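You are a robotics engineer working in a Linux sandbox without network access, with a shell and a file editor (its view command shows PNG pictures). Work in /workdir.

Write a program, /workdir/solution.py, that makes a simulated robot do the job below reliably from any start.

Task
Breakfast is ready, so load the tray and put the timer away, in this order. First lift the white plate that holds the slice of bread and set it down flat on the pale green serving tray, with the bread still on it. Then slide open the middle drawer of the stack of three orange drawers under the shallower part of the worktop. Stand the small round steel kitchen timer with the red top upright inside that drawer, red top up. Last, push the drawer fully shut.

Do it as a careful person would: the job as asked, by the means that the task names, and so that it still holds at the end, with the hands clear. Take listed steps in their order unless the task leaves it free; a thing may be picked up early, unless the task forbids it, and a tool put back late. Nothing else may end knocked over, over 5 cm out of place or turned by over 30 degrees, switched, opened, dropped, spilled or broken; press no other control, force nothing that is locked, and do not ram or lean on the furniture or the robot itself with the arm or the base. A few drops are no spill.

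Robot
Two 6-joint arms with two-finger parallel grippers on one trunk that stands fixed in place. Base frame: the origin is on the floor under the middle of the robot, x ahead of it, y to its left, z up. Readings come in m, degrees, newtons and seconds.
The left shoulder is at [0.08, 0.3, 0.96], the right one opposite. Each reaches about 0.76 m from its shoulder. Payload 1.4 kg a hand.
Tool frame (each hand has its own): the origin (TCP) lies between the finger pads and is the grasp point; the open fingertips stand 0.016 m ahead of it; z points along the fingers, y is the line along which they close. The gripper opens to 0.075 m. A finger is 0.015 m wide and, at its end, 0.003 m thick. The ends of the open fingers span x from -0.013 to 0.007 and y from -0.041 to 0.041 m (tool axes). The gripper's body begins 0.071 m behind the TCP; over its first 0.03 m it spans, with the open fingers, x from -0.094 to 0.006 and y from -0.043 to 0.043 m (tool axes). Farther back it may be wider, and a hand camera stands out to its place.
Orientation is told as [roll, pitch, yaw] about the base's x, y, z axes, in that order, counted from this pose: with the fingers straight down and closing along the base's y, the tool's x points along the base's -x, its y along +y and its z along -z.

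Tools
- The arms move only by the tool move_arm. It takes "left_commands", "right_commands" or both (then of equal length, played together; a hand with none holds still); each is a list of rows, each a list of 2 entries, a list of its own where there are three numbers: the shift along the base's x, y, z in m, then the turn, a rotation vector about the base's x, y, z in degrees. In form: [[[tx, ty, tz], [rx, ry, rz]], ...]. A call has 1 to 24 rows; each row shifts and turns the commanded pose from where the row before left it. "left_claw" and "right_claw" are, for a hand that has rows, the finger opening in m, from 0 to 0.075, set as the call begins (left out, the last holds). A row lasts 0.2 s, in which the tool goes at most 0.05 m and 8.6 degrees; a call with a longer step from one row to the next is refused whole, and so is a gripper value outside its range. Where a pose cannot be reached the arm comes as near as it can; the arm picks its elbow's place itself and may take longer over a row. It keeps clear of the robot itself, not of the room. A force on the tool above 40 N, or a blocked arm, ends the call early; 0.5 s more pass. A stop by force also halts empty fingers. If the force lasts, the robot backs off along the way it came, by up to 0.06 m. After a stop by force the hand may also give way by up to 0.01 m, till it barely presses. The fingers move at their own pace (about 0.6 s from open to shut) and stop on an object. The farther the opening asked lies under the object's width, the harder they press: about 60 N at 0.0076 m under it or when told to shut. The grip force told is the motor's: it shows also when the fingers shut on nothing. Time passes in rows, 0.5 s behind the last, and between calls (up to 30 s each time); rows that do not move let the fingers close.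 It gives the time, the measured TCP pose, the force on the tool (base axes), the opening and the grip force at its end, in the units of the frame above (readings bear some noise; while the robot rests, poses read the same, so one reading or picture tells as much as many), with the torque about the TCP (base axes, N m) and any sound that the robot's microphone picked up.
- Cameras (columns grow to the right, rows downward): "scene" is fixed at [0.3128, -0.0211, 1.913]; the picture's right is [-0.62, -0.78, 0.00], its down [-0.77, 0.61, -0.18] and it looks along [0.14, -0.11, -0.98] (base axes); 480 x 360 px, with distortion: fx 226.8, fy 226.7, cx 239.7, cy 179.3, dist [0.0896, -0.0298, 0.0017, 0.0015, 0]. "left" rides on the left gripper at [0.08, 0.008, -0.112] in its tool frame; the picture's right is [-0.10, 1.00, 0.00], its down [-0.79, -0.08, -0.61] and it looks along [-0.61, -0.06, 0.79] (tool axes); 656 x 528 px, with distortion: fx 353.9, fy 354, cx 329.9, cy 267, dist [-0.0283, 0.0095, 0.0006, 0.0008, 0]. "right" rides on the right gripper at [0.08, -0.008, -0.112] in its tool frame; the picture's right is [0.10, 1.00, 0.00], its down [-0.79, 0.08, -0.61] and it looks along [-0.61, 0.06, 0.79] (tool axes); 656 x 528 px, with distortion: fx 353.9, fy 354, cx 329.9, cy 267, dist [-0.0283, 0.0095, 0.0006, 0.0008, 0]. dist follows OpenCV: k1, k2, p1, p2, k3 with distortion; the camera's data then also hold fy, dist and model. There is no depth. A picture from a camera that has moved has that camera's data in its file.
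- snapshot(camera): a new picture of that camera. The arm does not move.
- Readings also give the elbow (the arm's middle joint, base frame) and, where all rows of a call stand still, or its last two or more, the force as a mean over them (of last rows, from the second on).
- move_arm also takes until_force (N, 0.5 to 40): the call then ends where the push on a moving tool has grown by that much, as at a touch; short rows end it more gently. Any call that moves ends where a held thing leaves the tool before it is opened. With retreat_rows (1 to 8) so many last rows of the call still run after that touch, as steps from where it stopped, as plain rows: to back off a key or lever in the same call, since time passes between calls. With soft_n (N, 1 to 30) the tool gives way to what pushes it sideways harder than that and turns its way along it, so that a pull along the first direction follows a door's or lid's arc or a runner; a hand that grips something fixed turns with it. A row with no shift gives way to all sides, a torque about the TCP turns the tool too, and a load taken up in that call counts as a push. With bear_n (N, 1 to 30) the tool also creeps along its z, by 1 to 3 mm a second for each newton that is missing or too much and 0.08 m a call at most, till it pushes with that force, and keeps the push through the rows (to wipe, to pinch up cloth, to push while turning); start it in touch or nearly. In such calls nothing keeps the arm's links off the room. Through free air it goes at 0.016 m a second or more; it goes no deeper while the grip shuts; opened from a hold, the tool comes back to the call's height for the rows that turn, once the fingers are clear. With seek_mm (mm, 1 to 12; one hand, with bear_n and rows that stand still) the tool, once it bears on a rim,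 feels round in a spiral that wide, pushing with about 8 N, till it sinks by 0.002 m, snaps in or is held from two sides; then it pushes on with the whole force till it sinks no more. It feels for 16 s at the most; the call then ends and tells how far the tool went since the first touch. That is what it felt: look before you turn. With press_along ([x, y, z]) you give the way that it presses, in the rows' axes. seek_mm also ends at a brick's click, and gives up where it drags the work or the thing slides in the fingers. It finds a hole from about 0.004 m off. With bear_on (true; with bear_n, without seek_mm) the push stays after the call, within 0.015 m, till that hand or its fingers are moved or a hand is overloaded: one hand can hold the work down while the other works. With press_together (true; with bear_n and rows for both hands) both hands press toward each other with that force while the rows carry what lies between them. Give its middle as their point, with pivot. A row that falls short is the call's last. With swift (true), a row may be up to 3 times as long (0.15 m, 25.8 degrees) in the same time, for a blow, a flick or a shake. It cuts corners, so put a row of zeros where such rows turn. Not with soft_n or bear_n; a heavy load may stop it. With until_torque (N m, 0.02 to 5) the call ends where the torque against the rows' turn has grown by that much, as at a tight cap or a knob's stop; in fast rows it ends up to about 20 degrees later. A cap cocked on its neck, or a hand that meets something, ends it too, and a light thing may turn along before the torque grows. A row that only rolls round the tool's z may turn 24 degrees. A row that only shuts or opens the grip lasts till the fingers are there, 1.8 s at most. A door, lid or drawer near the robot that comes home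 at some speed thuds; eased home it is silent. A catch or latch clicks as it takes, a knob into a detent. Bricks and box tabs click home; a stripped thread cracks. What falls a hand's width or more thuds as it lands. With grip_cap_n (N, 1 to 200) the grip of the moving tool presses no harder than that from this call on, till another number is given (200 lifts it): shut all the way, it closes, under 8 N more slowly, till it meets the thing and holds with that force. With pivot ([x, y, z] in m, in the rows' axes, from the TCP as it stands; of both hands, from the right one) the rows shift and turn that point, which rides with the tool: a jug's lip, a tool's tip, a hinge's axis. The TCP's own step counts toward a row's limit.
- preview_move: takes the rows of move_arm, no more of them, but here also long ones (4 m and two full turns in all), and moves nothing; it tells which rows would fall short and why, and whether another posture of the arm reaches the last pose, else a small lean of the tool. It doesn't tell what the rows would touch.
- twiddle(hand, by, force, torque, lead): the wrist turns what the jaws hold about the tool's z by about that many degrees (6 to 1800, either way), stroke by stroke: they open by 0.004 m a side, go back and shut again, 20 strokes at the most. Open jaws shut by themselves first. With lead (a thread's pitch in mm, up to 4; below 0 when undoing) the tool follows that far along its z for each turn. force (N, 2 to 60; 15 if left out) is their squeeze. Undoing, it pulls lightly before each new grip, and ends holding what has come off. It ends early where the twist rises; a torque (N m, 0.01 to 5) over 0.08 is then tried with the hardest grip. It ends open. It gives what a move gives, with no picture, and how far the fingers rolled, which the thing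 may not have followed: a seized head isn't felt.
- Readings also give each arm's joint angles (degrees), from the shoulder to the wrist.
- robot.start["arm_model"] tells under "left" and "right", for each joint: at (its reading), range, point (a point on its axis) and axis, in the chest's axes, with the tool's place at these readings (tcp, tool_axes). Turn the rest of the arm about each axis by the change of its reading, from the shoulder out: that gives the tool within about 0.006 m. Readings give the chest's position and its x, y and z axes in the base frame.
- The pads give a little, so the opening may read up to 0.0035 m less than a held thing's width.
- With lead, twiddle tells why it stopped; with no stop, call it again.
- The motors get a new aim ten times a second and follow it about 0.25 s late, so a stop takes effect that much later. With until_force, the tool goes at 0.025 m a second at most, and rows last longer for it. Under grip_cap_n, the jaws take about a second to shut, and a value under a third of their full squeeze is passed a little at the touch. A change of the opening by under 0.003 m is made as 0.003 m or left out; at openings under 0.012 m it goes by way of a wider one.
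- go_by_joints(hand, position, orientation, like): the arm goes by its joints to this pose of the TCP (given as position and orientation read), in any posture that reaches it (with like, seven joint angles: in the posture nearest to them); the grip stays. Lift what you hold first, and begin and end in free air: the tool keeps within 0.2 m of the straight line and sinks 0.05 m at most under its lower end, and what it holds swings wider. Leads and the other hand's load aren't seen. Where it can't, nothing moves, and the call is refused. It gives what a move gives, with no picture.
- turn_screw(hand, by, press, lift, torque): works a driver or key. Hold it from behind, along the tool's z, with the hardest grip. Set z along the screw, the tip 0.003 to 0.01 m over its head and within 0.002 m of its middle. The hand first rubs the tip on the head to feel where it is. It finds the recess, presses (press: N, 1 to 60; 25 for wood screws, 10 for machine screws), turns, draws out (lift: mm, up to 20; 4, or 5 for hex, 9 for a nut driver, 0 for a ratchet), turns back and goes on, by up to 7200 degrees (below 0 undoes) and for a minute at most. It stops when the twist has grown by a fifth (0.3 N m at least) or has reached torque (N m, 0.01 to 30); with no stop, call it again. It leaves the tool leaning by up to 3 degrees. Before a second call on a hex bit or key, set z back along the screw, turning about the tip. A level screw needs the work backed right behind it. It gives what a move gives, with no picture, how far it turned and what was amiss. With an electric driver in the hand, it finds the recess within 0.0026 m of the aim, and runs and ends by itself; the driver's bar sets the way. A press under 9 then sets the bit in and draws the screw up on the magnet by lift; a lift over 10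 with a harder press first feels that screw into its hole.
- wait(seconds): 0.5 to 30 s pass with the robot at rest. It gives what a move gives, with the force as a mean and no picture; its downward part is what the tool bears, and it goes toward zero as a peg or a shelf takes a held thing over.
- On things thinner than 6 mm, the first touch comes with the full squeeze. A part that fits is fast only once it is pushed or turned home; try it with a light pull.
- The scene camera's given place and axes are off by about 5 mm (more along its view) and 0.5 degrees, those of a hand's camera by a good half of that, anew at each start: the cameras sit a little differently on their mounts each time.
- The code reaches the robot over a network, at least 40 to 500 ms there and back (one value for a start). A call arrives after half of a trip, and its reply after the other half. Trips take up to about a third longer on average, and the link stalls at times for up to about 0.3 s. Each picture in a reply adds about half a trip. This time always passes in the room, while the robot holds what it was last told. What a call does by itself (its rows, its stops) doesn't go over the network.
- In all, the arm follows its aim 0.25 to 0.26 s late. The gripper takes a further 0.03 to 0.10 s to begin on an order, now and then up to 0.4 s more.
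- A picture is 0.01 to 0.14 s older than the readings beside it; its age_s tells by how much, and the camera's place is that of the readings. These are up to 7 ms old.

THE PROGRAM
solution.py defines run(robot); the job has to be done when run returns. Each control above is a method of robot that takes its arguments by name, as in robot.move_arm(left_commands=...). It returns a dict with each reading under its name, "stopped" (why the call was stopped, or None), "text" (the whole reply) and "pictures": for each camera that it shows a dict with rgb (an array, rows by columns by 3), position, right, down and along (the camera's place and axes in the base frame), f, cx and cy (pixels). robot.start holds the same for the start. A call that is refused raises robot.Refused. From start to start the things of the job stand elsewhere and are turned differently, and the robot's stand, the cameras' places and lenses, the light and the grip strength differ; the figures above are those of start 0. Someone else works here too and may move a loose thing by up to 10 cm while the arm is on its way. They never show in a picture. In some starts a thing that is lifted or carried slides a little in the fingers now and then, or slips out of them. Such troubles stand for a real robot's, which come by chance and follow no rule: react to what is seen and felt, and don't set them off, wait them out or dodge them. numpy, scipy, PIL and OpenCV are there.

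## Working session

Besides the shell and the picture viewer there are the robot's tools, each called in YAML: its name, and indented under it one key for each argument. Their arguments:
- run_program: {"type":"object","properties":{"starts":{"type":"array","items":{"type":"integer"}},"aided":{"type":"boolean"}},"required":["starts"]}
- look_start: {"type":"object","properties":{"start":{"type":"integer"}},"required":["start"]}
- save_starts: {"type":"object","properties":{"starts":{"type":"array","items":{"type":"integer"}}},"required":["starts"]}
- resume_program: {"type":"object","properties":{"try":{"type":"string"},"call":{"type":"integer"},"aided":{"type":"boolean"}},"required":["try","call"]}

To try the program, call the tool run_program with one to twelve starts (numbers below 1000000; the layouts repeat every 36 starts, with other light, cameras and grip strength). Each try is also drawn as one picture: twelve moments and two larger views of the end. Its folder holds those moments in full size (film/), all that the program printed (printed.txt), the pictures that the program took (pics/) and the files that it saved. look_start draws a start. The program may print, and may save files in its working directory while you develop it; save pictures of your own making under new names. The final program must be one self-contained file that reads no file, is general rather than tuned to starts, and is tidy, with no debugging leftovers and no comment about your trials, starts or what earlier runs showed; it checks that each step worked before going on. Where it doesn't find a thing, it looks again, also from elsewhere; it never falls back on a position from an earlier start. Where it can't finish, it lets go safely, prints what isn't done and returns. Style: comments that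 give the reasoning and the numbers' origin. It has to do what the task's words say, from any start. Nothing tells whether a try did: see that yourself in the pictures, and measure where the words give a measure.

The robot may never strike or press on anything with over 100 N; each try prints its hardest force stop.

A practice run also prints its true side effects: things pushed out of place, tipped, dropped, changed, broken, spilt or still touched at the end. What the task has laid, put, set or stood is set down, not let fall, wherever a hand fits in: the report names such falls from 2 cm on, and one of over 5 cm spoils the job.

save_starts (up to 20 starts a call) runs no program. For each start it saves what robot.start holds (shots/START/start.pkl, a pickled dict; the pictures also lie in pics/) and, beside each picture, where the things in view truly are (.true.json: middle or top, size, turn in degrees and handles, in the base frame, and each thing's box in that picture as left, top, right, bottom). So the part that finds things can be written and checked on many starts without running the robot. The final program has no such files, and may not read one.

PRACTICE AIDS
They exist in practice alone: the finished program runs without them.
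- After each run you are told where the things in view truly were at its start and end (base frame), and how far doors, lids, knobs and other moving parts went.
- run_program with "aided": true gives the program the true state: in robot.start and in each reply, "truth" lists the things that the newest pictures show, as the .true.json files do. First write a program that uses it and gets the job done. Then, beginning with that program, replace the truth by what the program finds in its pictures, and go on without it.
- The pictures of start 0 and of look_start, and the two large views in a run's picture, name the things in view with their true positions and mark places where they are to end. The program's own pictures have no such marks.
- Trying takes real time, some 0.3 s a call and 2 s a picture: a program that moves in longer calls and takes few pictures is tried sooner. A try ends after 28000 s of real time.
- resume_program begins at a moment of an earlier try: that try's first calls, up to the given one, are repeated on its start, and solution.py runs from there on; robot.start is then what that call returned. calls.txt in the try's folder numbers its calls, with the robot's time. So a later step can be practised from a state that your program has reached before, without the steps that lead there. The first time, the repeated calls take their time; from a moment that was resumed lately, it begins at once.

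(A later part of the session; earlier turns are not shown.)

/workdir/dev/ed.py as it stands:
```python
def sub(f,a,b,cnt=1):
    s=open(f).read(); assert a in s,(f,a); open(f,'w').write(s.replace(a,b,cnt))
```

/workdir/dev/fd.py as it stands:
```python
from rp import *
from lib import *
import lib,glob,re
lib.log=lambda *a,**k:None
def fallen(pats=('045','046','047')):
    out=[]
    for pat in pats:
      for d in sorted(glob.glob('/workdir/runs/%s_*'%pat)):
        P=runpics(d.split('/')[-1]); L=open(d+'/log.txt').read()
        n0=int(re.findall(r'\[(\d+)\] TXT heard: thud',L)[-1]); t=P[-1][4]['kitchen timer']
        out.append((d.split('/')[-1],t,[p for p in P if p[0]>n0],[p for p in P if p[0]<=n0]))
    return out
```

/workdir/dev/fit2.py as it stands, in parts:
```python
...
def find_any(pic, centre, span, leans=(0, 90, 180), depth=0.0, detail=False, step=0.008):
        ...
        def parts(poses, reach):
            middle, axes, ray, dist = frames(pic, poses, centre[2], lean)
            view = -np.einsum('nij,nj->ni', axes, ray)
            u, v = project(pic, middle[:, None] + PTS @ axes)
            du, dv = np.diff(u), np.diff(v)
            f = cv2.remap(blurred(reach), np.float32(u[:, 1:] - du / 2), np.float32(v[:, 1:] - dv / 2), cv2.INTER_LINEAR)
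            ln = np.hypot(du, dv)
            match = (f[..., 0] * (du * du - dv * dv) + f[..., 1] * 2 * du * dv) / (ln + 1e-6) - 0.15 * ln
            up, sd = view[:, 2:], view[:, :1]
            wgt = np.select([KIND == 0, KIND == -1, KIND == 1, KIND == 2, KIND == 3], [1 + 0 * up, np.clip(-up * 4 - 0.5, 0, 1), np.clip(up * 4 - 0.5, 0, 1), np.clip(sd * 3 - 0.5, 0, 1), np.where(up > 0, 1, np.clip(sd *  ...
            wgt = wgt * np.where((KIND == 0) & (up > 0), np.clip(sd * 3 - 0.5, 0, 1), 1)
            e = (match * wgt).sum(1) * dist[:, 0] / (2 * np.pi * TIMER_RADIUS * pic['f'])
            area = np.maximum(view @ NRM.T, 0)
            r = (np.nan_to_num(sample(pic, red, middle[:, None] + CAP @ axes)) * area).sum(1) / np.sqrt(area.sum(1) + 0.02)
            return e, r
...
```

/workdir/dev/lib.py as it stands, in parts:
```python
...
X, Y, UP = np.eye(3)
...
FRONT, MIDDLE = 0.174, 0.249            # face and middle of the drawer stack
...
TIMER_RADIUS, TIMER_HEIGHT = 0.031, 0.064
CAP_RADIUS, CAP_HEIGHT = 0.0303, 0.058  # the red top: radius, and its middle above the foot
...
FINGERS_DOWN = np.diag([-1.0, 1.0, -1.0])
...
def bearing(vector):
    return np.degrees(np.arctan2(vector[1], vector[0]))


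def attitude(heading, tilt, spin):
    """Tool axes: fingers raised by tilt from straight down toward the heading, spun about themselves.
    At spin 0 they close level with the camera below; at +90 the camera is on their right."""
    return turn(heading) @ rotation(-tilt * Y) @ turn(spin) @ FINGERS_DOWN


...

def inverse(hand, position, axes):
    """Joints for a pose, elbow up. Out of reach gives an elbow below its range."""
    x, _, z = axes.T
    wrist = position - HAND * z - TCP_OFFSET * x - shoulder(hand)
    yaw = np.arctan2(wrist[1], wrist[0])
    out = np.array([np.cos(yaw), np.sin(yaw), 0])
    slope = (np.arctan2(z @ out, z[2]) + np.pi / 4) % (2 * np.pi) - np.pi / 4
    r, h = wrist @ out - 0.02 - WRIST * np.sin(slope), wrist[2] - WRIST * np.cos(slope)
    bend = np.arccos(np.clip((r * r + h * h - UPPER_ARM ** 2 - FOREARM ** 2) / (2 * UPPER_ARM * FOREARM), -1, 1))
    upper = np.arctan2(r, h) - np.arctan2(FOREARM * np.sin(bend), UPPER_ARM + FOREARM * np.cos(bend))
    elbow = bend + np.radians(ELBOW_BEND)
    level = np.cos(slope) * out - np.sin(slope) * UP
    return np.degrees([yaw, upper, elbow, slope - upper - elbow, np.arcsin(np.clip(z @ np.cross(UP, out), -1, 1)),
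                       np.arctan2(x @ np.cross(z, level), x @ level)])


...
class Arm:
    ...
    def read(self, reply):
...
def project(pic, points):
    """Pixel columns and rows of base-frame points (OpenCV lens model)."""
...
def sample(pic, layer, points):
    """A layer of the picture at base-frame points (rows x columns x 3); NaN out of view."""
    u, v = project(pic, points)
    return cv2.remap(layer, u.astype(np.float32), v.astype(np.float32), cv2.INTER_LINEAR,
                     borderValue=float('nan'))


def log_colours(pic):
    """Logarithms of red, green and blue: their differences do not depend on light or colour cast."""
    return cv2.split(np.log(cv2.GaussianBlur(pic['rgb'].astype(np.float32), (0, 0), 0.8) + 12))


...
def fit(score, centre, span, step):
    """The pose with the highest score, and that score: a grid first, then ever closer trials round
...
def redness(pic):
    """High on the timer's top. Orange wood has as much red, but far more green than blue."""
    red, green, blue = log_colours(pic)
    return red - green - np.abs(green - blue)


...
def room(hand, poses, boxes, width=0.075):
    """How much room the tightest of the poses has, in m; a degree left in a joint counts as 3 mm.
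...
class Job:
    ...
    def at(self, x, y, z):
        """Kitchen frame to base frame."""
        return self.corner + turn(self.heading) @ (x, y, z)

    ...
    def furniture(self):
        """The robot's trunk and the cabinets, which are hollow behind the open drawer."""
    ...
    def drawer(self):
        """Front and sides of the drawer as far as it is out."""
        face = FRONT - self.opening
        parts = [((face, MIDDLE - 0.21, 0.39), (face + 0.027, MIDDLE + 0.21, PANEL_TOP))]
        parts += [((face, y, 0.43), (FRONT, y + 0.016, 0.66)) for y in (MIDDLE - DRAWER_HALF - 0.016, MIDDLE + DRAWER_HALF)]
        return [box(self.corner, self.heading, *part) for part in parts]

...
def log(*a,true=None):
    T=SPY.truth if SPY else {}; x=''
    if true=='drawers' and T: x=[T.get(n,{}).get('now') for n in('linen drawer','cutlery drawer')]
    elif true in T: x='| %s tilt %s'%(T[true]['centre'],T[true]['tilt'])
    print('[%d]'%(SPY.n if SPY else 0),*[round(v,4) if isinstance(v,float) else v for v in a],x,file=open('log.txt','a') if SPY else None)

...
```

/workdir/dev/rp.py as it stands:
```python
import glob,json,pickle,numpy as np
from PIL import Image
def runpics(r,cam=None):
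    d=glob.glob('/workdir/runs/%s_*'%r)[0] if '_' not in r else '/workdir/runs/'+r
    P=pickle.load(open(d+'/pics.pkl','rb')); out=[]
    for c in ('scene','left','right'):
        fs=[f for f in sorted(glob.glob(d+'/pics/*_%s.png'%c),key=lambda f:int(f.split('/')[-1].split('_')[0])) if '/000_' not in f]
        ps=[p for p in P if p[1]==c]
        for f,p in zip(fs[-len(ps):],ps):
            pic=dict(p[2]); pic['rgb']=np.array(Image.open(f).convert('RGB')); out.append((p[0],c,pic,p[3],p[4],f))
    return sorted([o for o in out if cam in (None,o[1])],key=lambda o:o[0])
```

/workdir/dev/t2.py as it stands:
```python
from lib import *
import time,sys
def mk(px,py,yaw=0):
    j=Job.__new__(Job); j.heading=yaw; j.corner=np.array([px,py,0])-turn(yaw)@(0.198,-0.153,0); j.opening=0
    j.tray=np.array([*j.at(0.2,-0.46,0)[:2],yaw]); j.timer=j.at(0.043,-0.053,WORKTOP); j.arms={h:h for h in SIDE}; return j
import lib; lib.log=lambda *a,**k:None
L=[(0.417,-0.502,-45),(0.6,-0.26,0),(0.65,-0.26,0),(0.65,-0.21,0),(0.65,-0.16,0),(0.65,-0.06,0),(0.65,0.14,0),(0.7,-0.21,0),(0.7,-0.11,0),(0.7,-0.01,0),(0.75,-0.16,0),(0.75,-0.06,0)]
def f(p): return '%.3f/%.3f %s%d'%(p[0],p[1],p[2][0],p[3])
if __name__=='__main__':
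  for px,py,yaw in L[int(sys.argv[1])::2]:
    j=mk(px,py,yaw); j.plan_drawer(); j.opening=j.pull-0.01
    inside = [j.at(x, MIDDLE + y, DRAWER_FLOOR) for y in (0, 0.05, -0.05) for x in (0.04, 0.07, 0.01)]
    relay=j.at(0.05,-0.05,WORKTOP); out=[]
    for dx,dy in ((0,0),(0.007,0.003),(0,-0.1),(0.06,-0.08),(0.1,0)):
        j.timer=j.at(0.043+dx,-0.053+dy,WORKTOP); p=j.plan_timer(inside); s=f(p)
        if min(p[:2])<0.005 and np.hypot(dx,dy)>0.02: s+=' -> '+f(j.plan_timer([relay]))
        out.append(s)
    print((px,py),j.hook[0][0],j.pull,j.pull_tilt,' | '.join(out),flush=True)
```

View /workdir/pics/t.png

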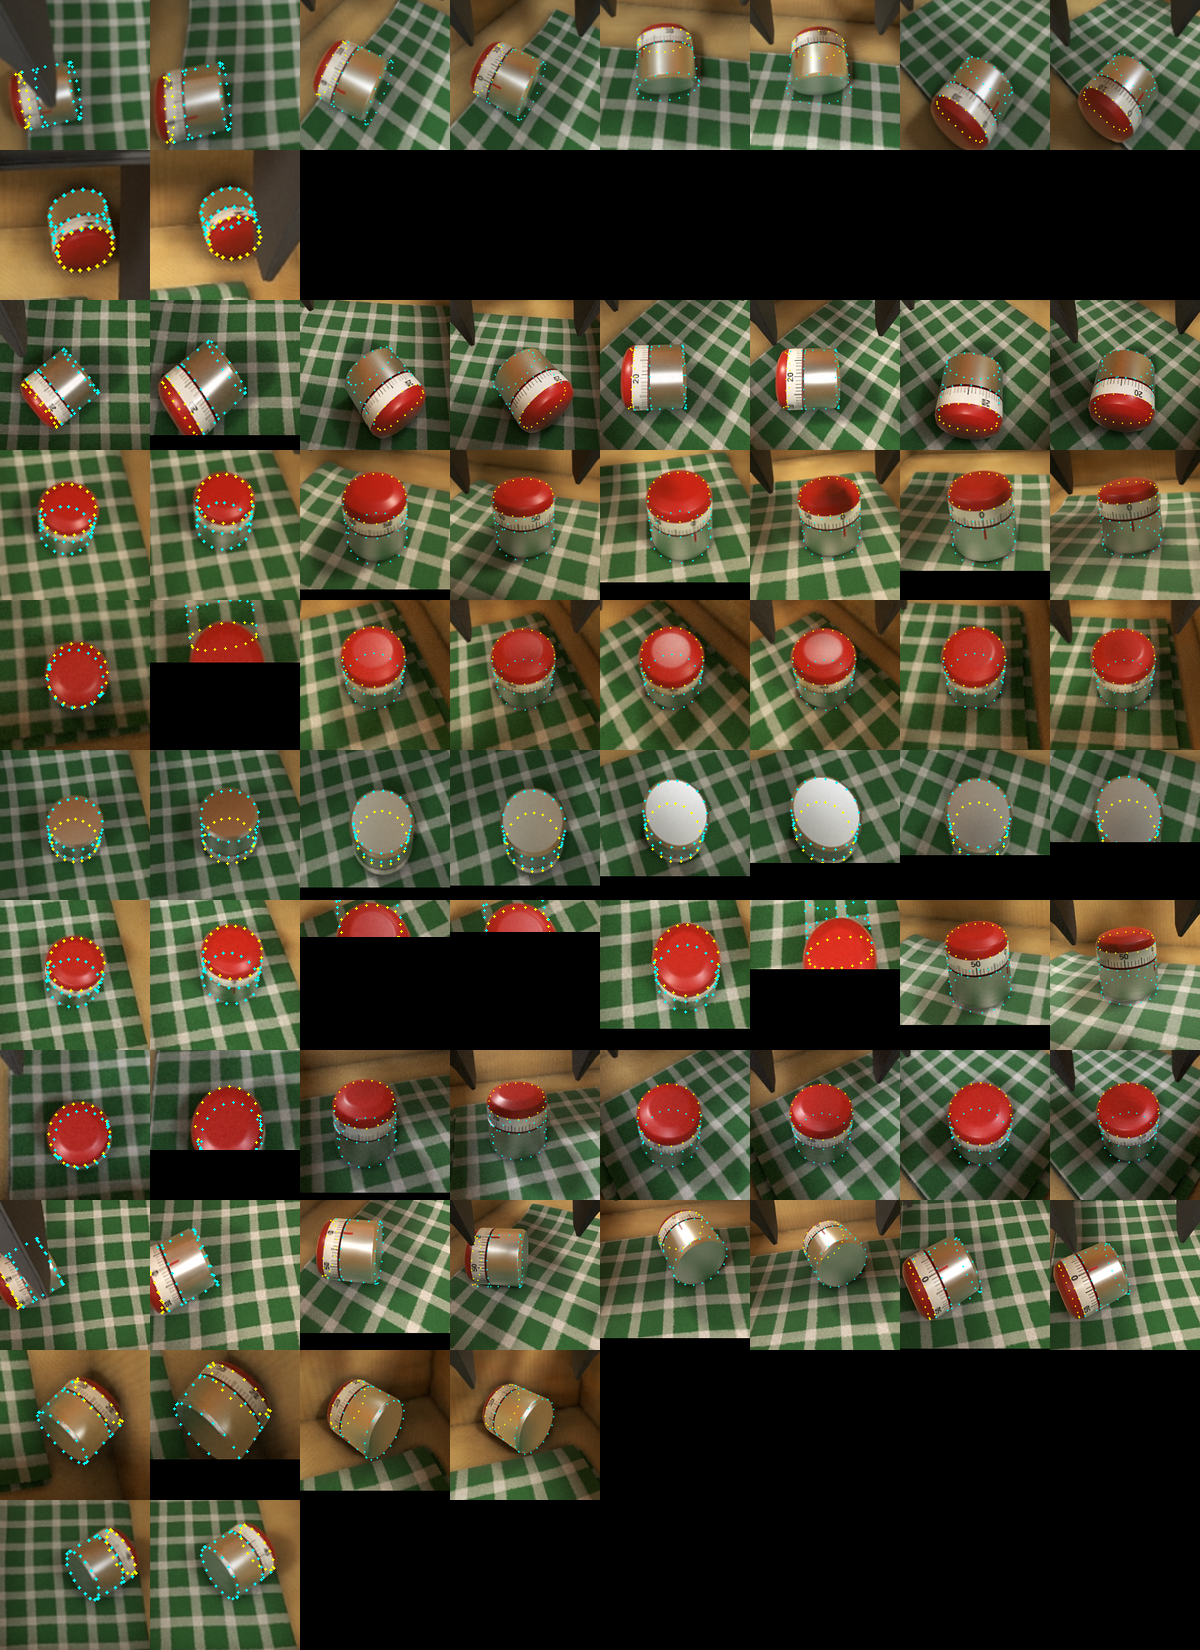

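```bash
cd /workdir/dev; cat > fit3.py <<'E'
from lib import *
import functools

def edge_field(pic):
    """Each pixel's edge direction as a vector at twice its angle, so that it doesn't matter which
    side is lighter. Its length nears 1 on any edge that stands out from the cameras' grain."""
    logs = cv2.merge(log_colours(pic))
    dx, dy = (cv2.Sobel(logs, -1, *order, scale=1 / 8) for order in ((1, 0), (0, 1)))
    xx, yy, xy = (cv2.GaussianBlur(product.sum(2), (0, 0), 0.8) for product in (dx * dx, dy * dy, dx * dy))
    return np.dstack([yy - xx, -2 * xy]) / (xx + yy + 0.012 ** 2)[..., None]


def bow(radius, height, first, last):
    a = np.radians(np.linspace(first, last, 10))
    return np.column_stack([radius * np.cos(a), radius * np.sin(a), np.full(10, height - TIMER_HEIGHT / 2)])


# The timer's lines about its middle, z along its axis and x toward the camera, each with the range
# of the camera direction's z in which it shows: the foot's near and far half, the dark ring under
# the dial, the cap's near and far half, and both sides.
TIMER_LINES = [(bow(0.031, 0.001, -80, 80), -2, 1), (bow(0.031, 0.001, 80, 280), -2, -0.2),
               (bow(0.031, 0.035, -75, 75), -1, 1), (bow(0.0303, 0.052, -80, 80), -0.97, 2),
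               (bow(0.029, 0.058, 80, 280), 0.2, 2)]
TIMER_LINES += [(np.linspace((0.005, y, -0.03), (0.005, y, 0.02), 10), -1, 1) for y in (0.0303, -0.0303)]
# The red cap's bands from its side to its flat top: radius, height, and area seen from side and top.
CAP_BANDS = [(0.03, 0.054, 0.28, 0.05), (0.028, 0.059, 0.26, 0.2), (0.023, 0.0625, 0.14, 0.29), (0.013, 0.064, 0, 0.42)]


def fit_timer(pic, middle, span, leans=(0, 90, 180), detail=None):
    """Middle and axis of the timer, upright, on its side or on its head, and how well that fits:
    over 0.75 for the timer and under 0.6 for anything else. The steel mirrors what is round it, so
    only its edges count, and the red where the cap should be."""
    eye = np.array(pic['position'])
    field, red = edge_field(pic), np.clip((redness(pic) - 0.25) / 0.15, -1, 1)
    blurred = functools.cache(lambda reach: cv2.GaussianBlur(field, (0, 0), 0.3 * reach * pic['f'] / np.linalg.norm(middle - eye)))
    lines, lowest, highest = (np.array(part) for part in zip(*TIMER_LINES))
    cap = np.vstack([bow(radius, height, -162, 162) for radius, height, _, _ in CAP_BANDS])
    facets = np.vstack([bow(side / 10, top / 10 + TIMER_HEIGHT / 2, -162, 162) for _, _, side, top in CAP_BANDS])

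    def place(poses, lean):
        """A pose is where the line of sight meets the level of middle, how far beyond, and the axis's yaw."""
        ray = np.column_stack([poses[:, :2], np.full(len(poses), middle[2])]) - eye
        ray *= 1 + poses[:, 2:3] / np.linalg.norm(ray, axis=1, keepdims=True)
        yaw, lean = np.radians(poses[:, 3:]), np.radians(lean)
        return ray, np.sin(lean) * (np.cos(yaw) * X + np.sin(yaw) * Y) + np.cos(lean) * UP

    def score(poses, reach, lean):
        ray, axis = place(poses, lean)
        distance = np.linalg.norm(ray, axis=1, keepdims=True)
        across = np.cross(ray, axis)
        across /= np.linalg.norm(across, axis=1, keepdims=True)
        frame = np.stack([np.cross(across, axis), across, axis], 1)
        view = np.einsum('nij,nj->ni', frame, -ray / distance)
        u, v = project(pic, (eye + ray)[:, None, None] + lines @ frame[:, None])
        du, dv = np.diff(u), np.diff(v)
        mids = [np.float32(w[..., 1:] - dw / 2).reshape(len(poses), -1) for w, dw in ((u, du), (v, dv))]
        edges = cv2.remap(blurred(reach), *mids, cv2.INTER_LINEAR).reshape(*du.shape, 2)
        length = np.hypot(du, dv) + 1e-6
        match = ((edges[..., 0] * (du * du - dv * dv) + edges[..., 1] * 2 * du * dv) / length - 0.15 * length) * (length < 60)
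        shows = np.clip((view[:, 2:] - lowest) * 8, 0, 1) * np.clip((highest - view[:, 2:]) * 8, 0, 1)
        outline = (match.sum(2) * shows).sum(1) * distance[:, 0] / (2 * np.pi * TIMER_RADIUS * pic['f'])
        area = np.maximum(view @ facets.T, 0)
        reds = np.nan_to_num(sample(pic, red, (eye + ray)[:, None] + cap @ frame))
        return outline + (reds * area).sum(1) / np.sqrt(area.sum(1) + 0.02)

    fits = []
    for lean in leans:
        pose, quality = fit(functools.partial(score, lean=lean), (*middle[:2], 0, 0), (span, span, 0, 180 * (lean == 90)),
                            (0.008, 0.008, 0.02, 15 * (lean == 90)))
        ray, axis = place(pose[None], lean)
        fits.append((eye + ray[0], axis[0], quality))
    if detail is not None: detail += fits
    return max(fits, key=lambda found: found[2])
E
cat > t10.py <<'E'
from fd import *
import fit3,time,sys
from fit3 import *
from multiprocessing import Pool
cv2.setNumThreads(1)
F=fallen(('046','047'))
def one(a):
    i,j=a; r,t,P,_=F[i]; n,c,pic,rd,T,f=P[j]; cc=np.array(t['centre']); res=[]
    if j<3: d=T['inside of the linen drawerT']['top']; fit_timer(pic,np.array([d[0]+0.03,d[1],0.483]),0.22,detail=res)
    else: fit_timer(pic,np.array([cc[0]+0.01,cc[1]-0.01,0.483]),0.05,detail=res)
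    return sorted(res,key=lambda r:-r[2])
if __name__=='__main__':
  jobs=[(i,j) for i in range(len(F)) for j in range(1,min(9,len(F[i][2])))]
  R=dict(zip(jobs,Pool(2).map(one,jobs,1))); pickle.dump(R,open('/tmp/R.pkl','wb'))
  for i,(r,t,P,_) in enumerate(F):
    s=''
    for j in range(1,min(9,len(P))):
        res=R[i,j]; m,ax,q=res[0]; lean=np.degrees(np.arccos(ax[2])); cc=np.array(t['centre'])
        ok=abs(lean-t['tilt'])<20 and np.linalg.norm(m-cc)<0.07
        s+=' %s%.2f/%.2f%s z%+d'%('' if ok else 'X%d:'%lean,q,res[1][2],'@%d'%bearing(ax) if abs(lean-90)<1 else '',1000*(m-cc)[2])
    print(r[-4:],t['tilt'],s)
  # calibration: evidence by radius and height at the fitted poses
  for name,(r0,h0,a,b,lo,hi) in dict(footnear=(0.031,0.001,-60,60,-1,0.8),footfar=(0.031,0.001,100,260,-1,-0.3),ring=(0.031,0.035,-60,60,-0.8,0.8),capnear=(0.0303,0.052,-60,60,-0.5,0.9),capfar=(0.029,0.058,100,260,0.3,1)).items():
    acc=np.zeros(11); n=0
    for (i,j),res in R.items():
        m,ax,q=res[0]; pic=F[i][2][j][2]
        if j<3 or q<1.15: continue
        ray=m-pic['position']; ray/=np.linalg.norm(ray)
        if not lo<-ray@ax<hi: continue
        w=np.cross(ray,ax); w/=np.linalg.norm(w); fr=np.array([np.cross(w,ax),w,ax]); L=cv2.merge(log_colours(pic))
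        g=np.sqrt(sum(cv2.Sobel(L,-1,*o)**2 for o in((1,0),(0,1))).sum(2))
        e=np.nanmean(sample(pic,g,np.array([m+bow(r0,h0+d,a,b)@fr for d in np.arange(-5,6)*0.001])),1)
        if np.all(np.isfinite(e)): acc+=e/e.max(); n+=1
    print(name,n,(acc/n).round(2))
E
time python3 t10.py
cat > t11.py <<'E'
from t2 import *
for px,py,yaw in [(0.65,-0.26,0),(0.75,-0.06,0)]:
    j=mk(px,py,yaw); j.opening=0.36; boxes=j.furniture()+j.drawer()
    print(px,py,'rows: tilt; columns: heading -120..120 by 20; best room in mm over spots')
    for t in range(-50,51,10):
        row=[]
        for h in range(-120,121,20):
            a=attitude(h,t,0)
            row.append(max(room('left',[(j.at(x,MIDDLE+y,z),a) for z in (0.48,0.58,0.68,0.76)],boxes) for x in (-0.08,-0.04,0,0.04) for y in (-0.07,0,0.07)))
        print('%4d'%t,' '.join('%3d'%(1000*r) if r>0 else '  .' for r in row))
E
python3 t11.py
```

```text
4022 86  0.80/0.46@96 z+0 1.41/0.67@96 z-6 1.25/0.59@98 z-14 1.16/0.48@95 z+3 1.21/0.62@92 z+7 1.02/0.62@94 z+10 1.63/0.69@95 z-32 1.57/0.63@98 z-23
4023 90  2.40/1.30@179 z-19 2.11/1.16@178 z-26
4025 89  1.41/0.50@128 z-16 1.69/0.66@129 z-19 1.82/0.56@128 z-19 1.76/0.53@127 z-17 1.47/0.51@126 z-10 1.37/0.53@126 z-10 1.98/0.65@127 z-20 1.89/0.73@127 z-19
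4026 0  2.11/1.39 z+0 2.29/1.74 z-2 2.31/1.70 z+15 2.08/1.48 z+14 2.37/1.63 z+13 2.04/1.53 z+15 2.07/1.39 z+13 1.62/0.58 z+11
4027 1  1.84/1.09 z+8 X90:1.19/0.84@175 z+25 2.36/1.41 z+12 2.26/1.42 z+12 2.17/1.22 z+14 2.18/1.38 z+14 2.35/1.42 z+9 2.25/1.41 z+11
4028 178  0.82/0.44 z-34 1.22/0.76 z-27 1.11/0.45 z-32 1.12/0.45 z-33 1.20/0.46 z-51 1.29/0.56 z-34 1.20/0.50 z-45 0.97/0.51 z-45
4029 0  1.98/1.55 z-3 2.24/1.65 z+4 X90:0.97/0.67@79 z-4 X90:0.82/0.41@4 z+16 2.16/1.36 z+6 X90:1.37/1.23@-179 z-28 2.03/1.06 z+14 1.61/0.53 z+12
4032 0  1.82/1.24 z+9 1.54/1.30 z-10 2.19/1.57 z+4 1.87/1.20 z+4 2.27/1.33 z+8 2.25/1.38 z+8 2.27/1.41 z+7 2.33/1.46 z+6
4033 89  0.90/0.59@114 z-5 1.44/0.69@115 z-2 1.43/0.59@114 z+6 0.94/0.41@119 z+0 1.29/0.36@114 z+7 1.01/0.25@120 z+4 1.57/0.53@114 z-9 1.49/0.60@113 z-8
4034 90  1.47/0.81@-57 z-4 1.66/0.87@-52 z-9 1.58/0.53@-58 z+0 1.50/0.27@-59 z+0
4035 90  1.05/0.51@-109 z-12 1.19/0.57@-108 z-9
footnear 31 [0.56 0.55 0.53 0.6  0.72 0.78 0.72 0.57 0.48 0.47 0.42]
footfar 8 [0.55 0.59 0.64 0.67 0.72 0.85 0.81 0.62 0.47 0.39 0.34]
ring 28 [0.12 0.13 0.19 0.29 0.49 0.73 0.81 0.86 0.49 0.26 0.19]
capnear 33 [0.25 0.29 0.37 0.49 0.67 0.9  0.76 0.39 0.22 0.18 0.19]
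capfar 26 [0.3  0.33 0.4  0.5  0.63 0.77 0.86 0.84 0.76 0.64 0.58]
0.65 -0.26 rows: tilt; columns: heading -120..120 by 20; best room in mm over spots
 -50   .   .   .   .   .   .   .   .   .   .  18   .   .
 -40  14   1   .   .   .   .   .   .   .  13  30   4   .
 -30  30  20  16   .   .   .   .   .  10  34  40  24   .
 -20  40  40  32  30  29  21  21  23  29  40  40  25   .
 -10  40  33  33  40  40  40  37  38  40  40  40  18   .
   0  40  40  40  40  38  40  40  40  40  40  40  13   .
  10  40  40  40  40  40  40  35  40  40  40  40  24   .
  20  40  40  40  40  40  40  40  40  40  40  40  10   .
  30  40  40  40  40  40  40  40  40  40  40  40   .   .
  40  40  40  40  40  40  40  35  40  40  40  34   .   .
  50  32  40  40  40  32  17  17  26  40  40  10   .   .
0.75 -0.06 rows: tilt; columns: heading -120..120 by 20; best room in mm over spots
 -50   .   .   .   .   .   .   .   .   .   .   .   .   .
 -40   1   5   .   .   .   .   .   .   .   .   .   .   2
 -30  10  27  11   .   .   .   .   .   .   .   .  10  16
 -20   8  40  15   .   .   .   .   .   .   .  15  33  25
 -10   2  40  13  26   .   .   .   .   .  26  13  33  31
   0  15  40  31  14   .   .   .   .   .  14  17  40  25
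  10   8  40  40  40  18   1   .   1  18  40  40  40  27
  20   .  37  40  36  32  25  18  25  32  36  40  37  16
  30   .  13  40  40  35  31  36  31  35  40  40  20  14
  40   .  14  40  40  38  40  35  39  39  40  40  14   .
  50   .   .  34  31  25   8   1   7  21  30  38  15   .
real	0m50.599s
user	1m23.645s
sys	0m7.665s
```

```bash
cd /workdir/dev; sed -i 's/bow(0.031, 0.035, -75, 75)/bow(0.031, 0.036, -75, 75)/; s/bow(0.029, 0.058, 80, 280)/bow(0.029, 0.059, 80, 280)/' fit3.py; cat > t12.py <<'E'
from rp import *
import lib,glob,re
from fit3 import *
from multiprocessing import Pool
cv2.setNumThreads(1)
def one(d):
    L=open(d+'/log.txt').read(); P={p[0]:p for p in runpics(d.split('/')[-1])}; out=[]
    caps=re.findall(r'\[(\d+)\] cap \[(.*?)\]',L)[:3]
    for n,c in caps:
        n=int(n); _,cam,pic,rd,T,f=P[n]; cap=np.array(c.split(),float)
        A=Rotation.from_euler('xyz',rd[cam+'_orientation'],degrees=True).as_matrix()@FINGERS_DOWN
        m0=cap-(CAP_HEIGHT-0.032)*UP; res=[]
        m,ax,q=fit_timer(pic,m0+(0.008,-0.008,0.01),0.03,detail=res)
        out.append((A.T@(m-m0),A.T@m,A.T@m0,q,sorted(r[2] for r in res)[1],ax[2]))
    return d[-8:],out
if __name__=='__main__':
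    ds=sorted(glob.glob('/workdir/runs/04[234]_*'))
    R=[r for r in Pool(2).map(one,ds,1) if len(r[1])==3]
    for k in range(3):
        D=np.array([r[1][k][0] for r in R])*1000; q=np.array([r[1][k][3:] for r in R])
        print('look',k,'new-old mean',D.mean(0).round(1),'sd',D.std(0).round(1),'max',np.abs(D).max(0).round(1),'q min %.2f med %.2f margin min %.2f notup %d'%(q[:,0].min(),np.median(q[:,0]),(q[:,0]-q[:,1]).min(),(q[:,2]<0.9).sum()))
    for name,i in(('new',1),('old',2)):
      for a,b in((0,1),(1,2)):
        D=np.array([r[1][b][i]-r[1][a][i] for r in R if np.linalg.norm(r[1][b][i]-r[1][a][i])<1])*1000
        print(name,a,b,np.median(D,0).round(1),np.median(np.abs(D-np.median(D,0)),0).round(1))
E
time python3 t12.py
```

```text
look 0 new-old mean [-4.   0.1  1.2] sd [2.6 0.9 5. ] max [12.5  2.8 10.9] q min 0.32 med 1.77 margin min 0.16 notup 1
look 1 new-old mean [-4.3 -0.3  1.7] sd [2.3 2.4 6.5] max [ 8.4 13.2 22.3] q min 0.22 med 1.62 margin min 0.01 notup 1
look 2 new-old mean [-8.9 -0.2  0.8] sd [24.9  4.8 31.2] max [73.7 12.2 77.2] q min 0.21 med 0.44 margin min 0.08 notup 19
new 0 1 [-0.6 -0.4  0.6] [3.2 3.3 5.8]
new 1 2 [-0.6 -0.6 -1.9] [11.2  4.3 21.3]
old 0 1 [-0.5 -0.2 -0.5] [3.3 3.4 7.2]
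old 1 2 [-4.3 -0.2  4.2] [4.3 2.5 8.8]
real	0m36.936s
user	1m6.224s
sys	0m3.566s
```

```bash
cd /workdir/dev; python3 - <<'E'
from ed import sub
sub('fit3.py','''        """A pose is where the line of sight meets the level of middle, how far beyond, and the axis's yaw."""
        ray = np.column_stack([poses[:, :2], np.full(len(poses), middle[2])]) - eye
        ray *= 1 + poses[:, 2:3] / np.linalg.norm(ray, axis=1, keepdims=True)
        yaw, lean''','''        ray = poses[:, :3] - eye
        yaw, lean''')
sub('fit3.py',"""(*middle[:2], 0, 0), (span, span, 0, 180 * (lean == 90)),
                            (0.008, 0.008, 0.02, 15 * (lean == 90)))""","""(*middle, 0), (*span, 180 * (lean == 90)),
                            (0.008, 0.008, 0.008, 15 * (lean == 90)))""")
sub('t12.py',"0.03,detail","(0.03,0.03,0.025),detail")
sub('t12.py',"    for k in range(3):","    print([(r[0],k,round(r[1][k][3],2)) for r in R for k in range(3) if r[1][k][3]<1.1])\n    for k in range(3):")
sub('t10.py',"0.22,detail","(0.22,0.22,0),detail")
sub('t10.py',"0.05,detail","(0.05,0.05,0.03),detail")
E
sed -i '/# calibration/,$d' t10.py; time python3 t12.py; time python3 t10.py
```

```text
[('tart2031', 2, 1.06)]
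look 0 new-old mean [-3.6  0.1  1.2] sd [2.  0.9 4.7] max [7.3 2.8 9.3] q min 1.43 med 1.77 margin min 0.77 notup 0
look 1 new-old mean [-4.2  0.2  2.4] sd [2.2 1.  4.9] max [ 8.2  3.4 10.4] q min 1.27 med 1.62 margin min 0.68 notup 0
look 2 new-old mean [ 0.   0.9 -2.1] sd [4.7 1.2 4.6] max [22.6  3.6 19.7] q min 1.06 med 1.46 margin min 0.42 notup 0
new 0 1 [-0.7 -0.3  1.1] [3.2 3.1 5.3]
new 1 2 [-1.  -0.3 -2.3] [3.4 3.2 6.8]
old 0 1 [-0.5 -0.2 -0.5] [3.3 3.4 7.2]
old 1 2 [-4.3 -0.2  4.2] [4.3 2.5 8.8]
4022 86  0.83/0.46@96 z+0 1.42/0.60@96 z-7 1.24/0.61@96 z+0 1.17/0.50@95 z+3 1.23/0.64@93 z+8 1.02/0.62@94 z+9 1.67/0.69@95 z-33 1.58/0.67@97 z-23
4023 90  2.37/1.26@178 z-9 1.99/1.00@178 z-6
4025 89  1.41/0.50@128 z-12 1.66/0.66@126 z-9 1.82/0.58@128 z-18 1.77/0.53@127 z-16 1.48/0.50@126 z-9 1.37/0.54@126 z-9 2.00/0.65@127 z-21 1.89/0.79@126 z-17
4026 0  2.11/1.41 z+1 2.29/1.75 z+0 2.35/1.70 z+13 2.12/1.46 z+14 2.38/1.64 z+12 2.08/1.52 z+15 2.10/1.28 z+13 1.59/0.59 z+15
4027 1  1.84/0.98 z+7 X90:1.14/0.84@177 z+21 2.37/1.43 z+11 2.28/1.42 z+12 2.18/1.22 z+13 2.20/1.40 z+14 2.36/1.43 z+8 2.27/1.42 z+10
4028 178  0.81/0.44 z-25 1.23/0.74 z-27 1.13/0.49 z-58 1.14/0.48 z-58 1.19/0.51 z-50 1.30/0.56 z-33 1.19/0.49 z-44 0.96/0.50 z-44
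4029 0  1.98/1.53 z+0 2.25/1.65 z+5 X90:0.97/0.68@79 z-12 X90:0.81/0.54@5 z+18 2.16/1.36 z+5 X90:1.38/1.23@-178 z-29 2.09/1.06 z+13 1.62/0.55 z+12
4032 0  1.82/1.24 z+8 1.53/1.30 z-1 2.20/1.58 z+3 1.89/0.92 z+4 2.27/1.33 z+7 2.27/1.41 z+7 2.27/1.40 z+5 2.33/1.49 z+5
4033 89  0.94/0.58@114 z-4 1.45/0.68@114 z-1 1.43/0.59@114 z+8 1.16/0.43@115 z+9 1.29/0.34@114 z+5 1.02/0.26@120 z+4 1.58/0.55@114 z-9 1.49/0.59@114 z-7
4034 90  1.47/0.82@-57 z-4 1.65/0.89@-53 z-7 1.55/0.59@-59 z+0 1.48/0.33@-59 z-1
4035 90  1.05/0.50@-109 z-9 1.20/0.55@-109 z-10
real	0m48.970s
user	1m30.046s
sys	0m5.698s

real	1m10.733s
user	2m2.504s
sys	0m11.339s
```

```bash
cd /workdir/dev; cat > t9.py <<'E'
from fd import *
F={f[0][-4:]:f for f in fallen(('047',))}; S=400
W=Image.new('RGB',(S*4,S))
for k,(r,j) in enumerate((('4028',2),('4028',4),('4028',6),('4034',4))):
    _,t,P,_=F[r]; n,c,pic,rd,T,f=P[j]
    cc=np.array(t['centre']); u,v=project(pic,cc); w=int(pic['f']*0.07/np.linalg.norm(cc-pic['position']))
    W.paste(Image.fromarray(pic['rgb']).crop((int(u)-w,int(v)-w,int(u)+w,int(v)+w)).rotate(180).resize((S,S),Image.LANCZOS),(S*k,0))
W.save('/workdir/pics/t.png')
E
python3 t9.py
```

```text
(no output)
```

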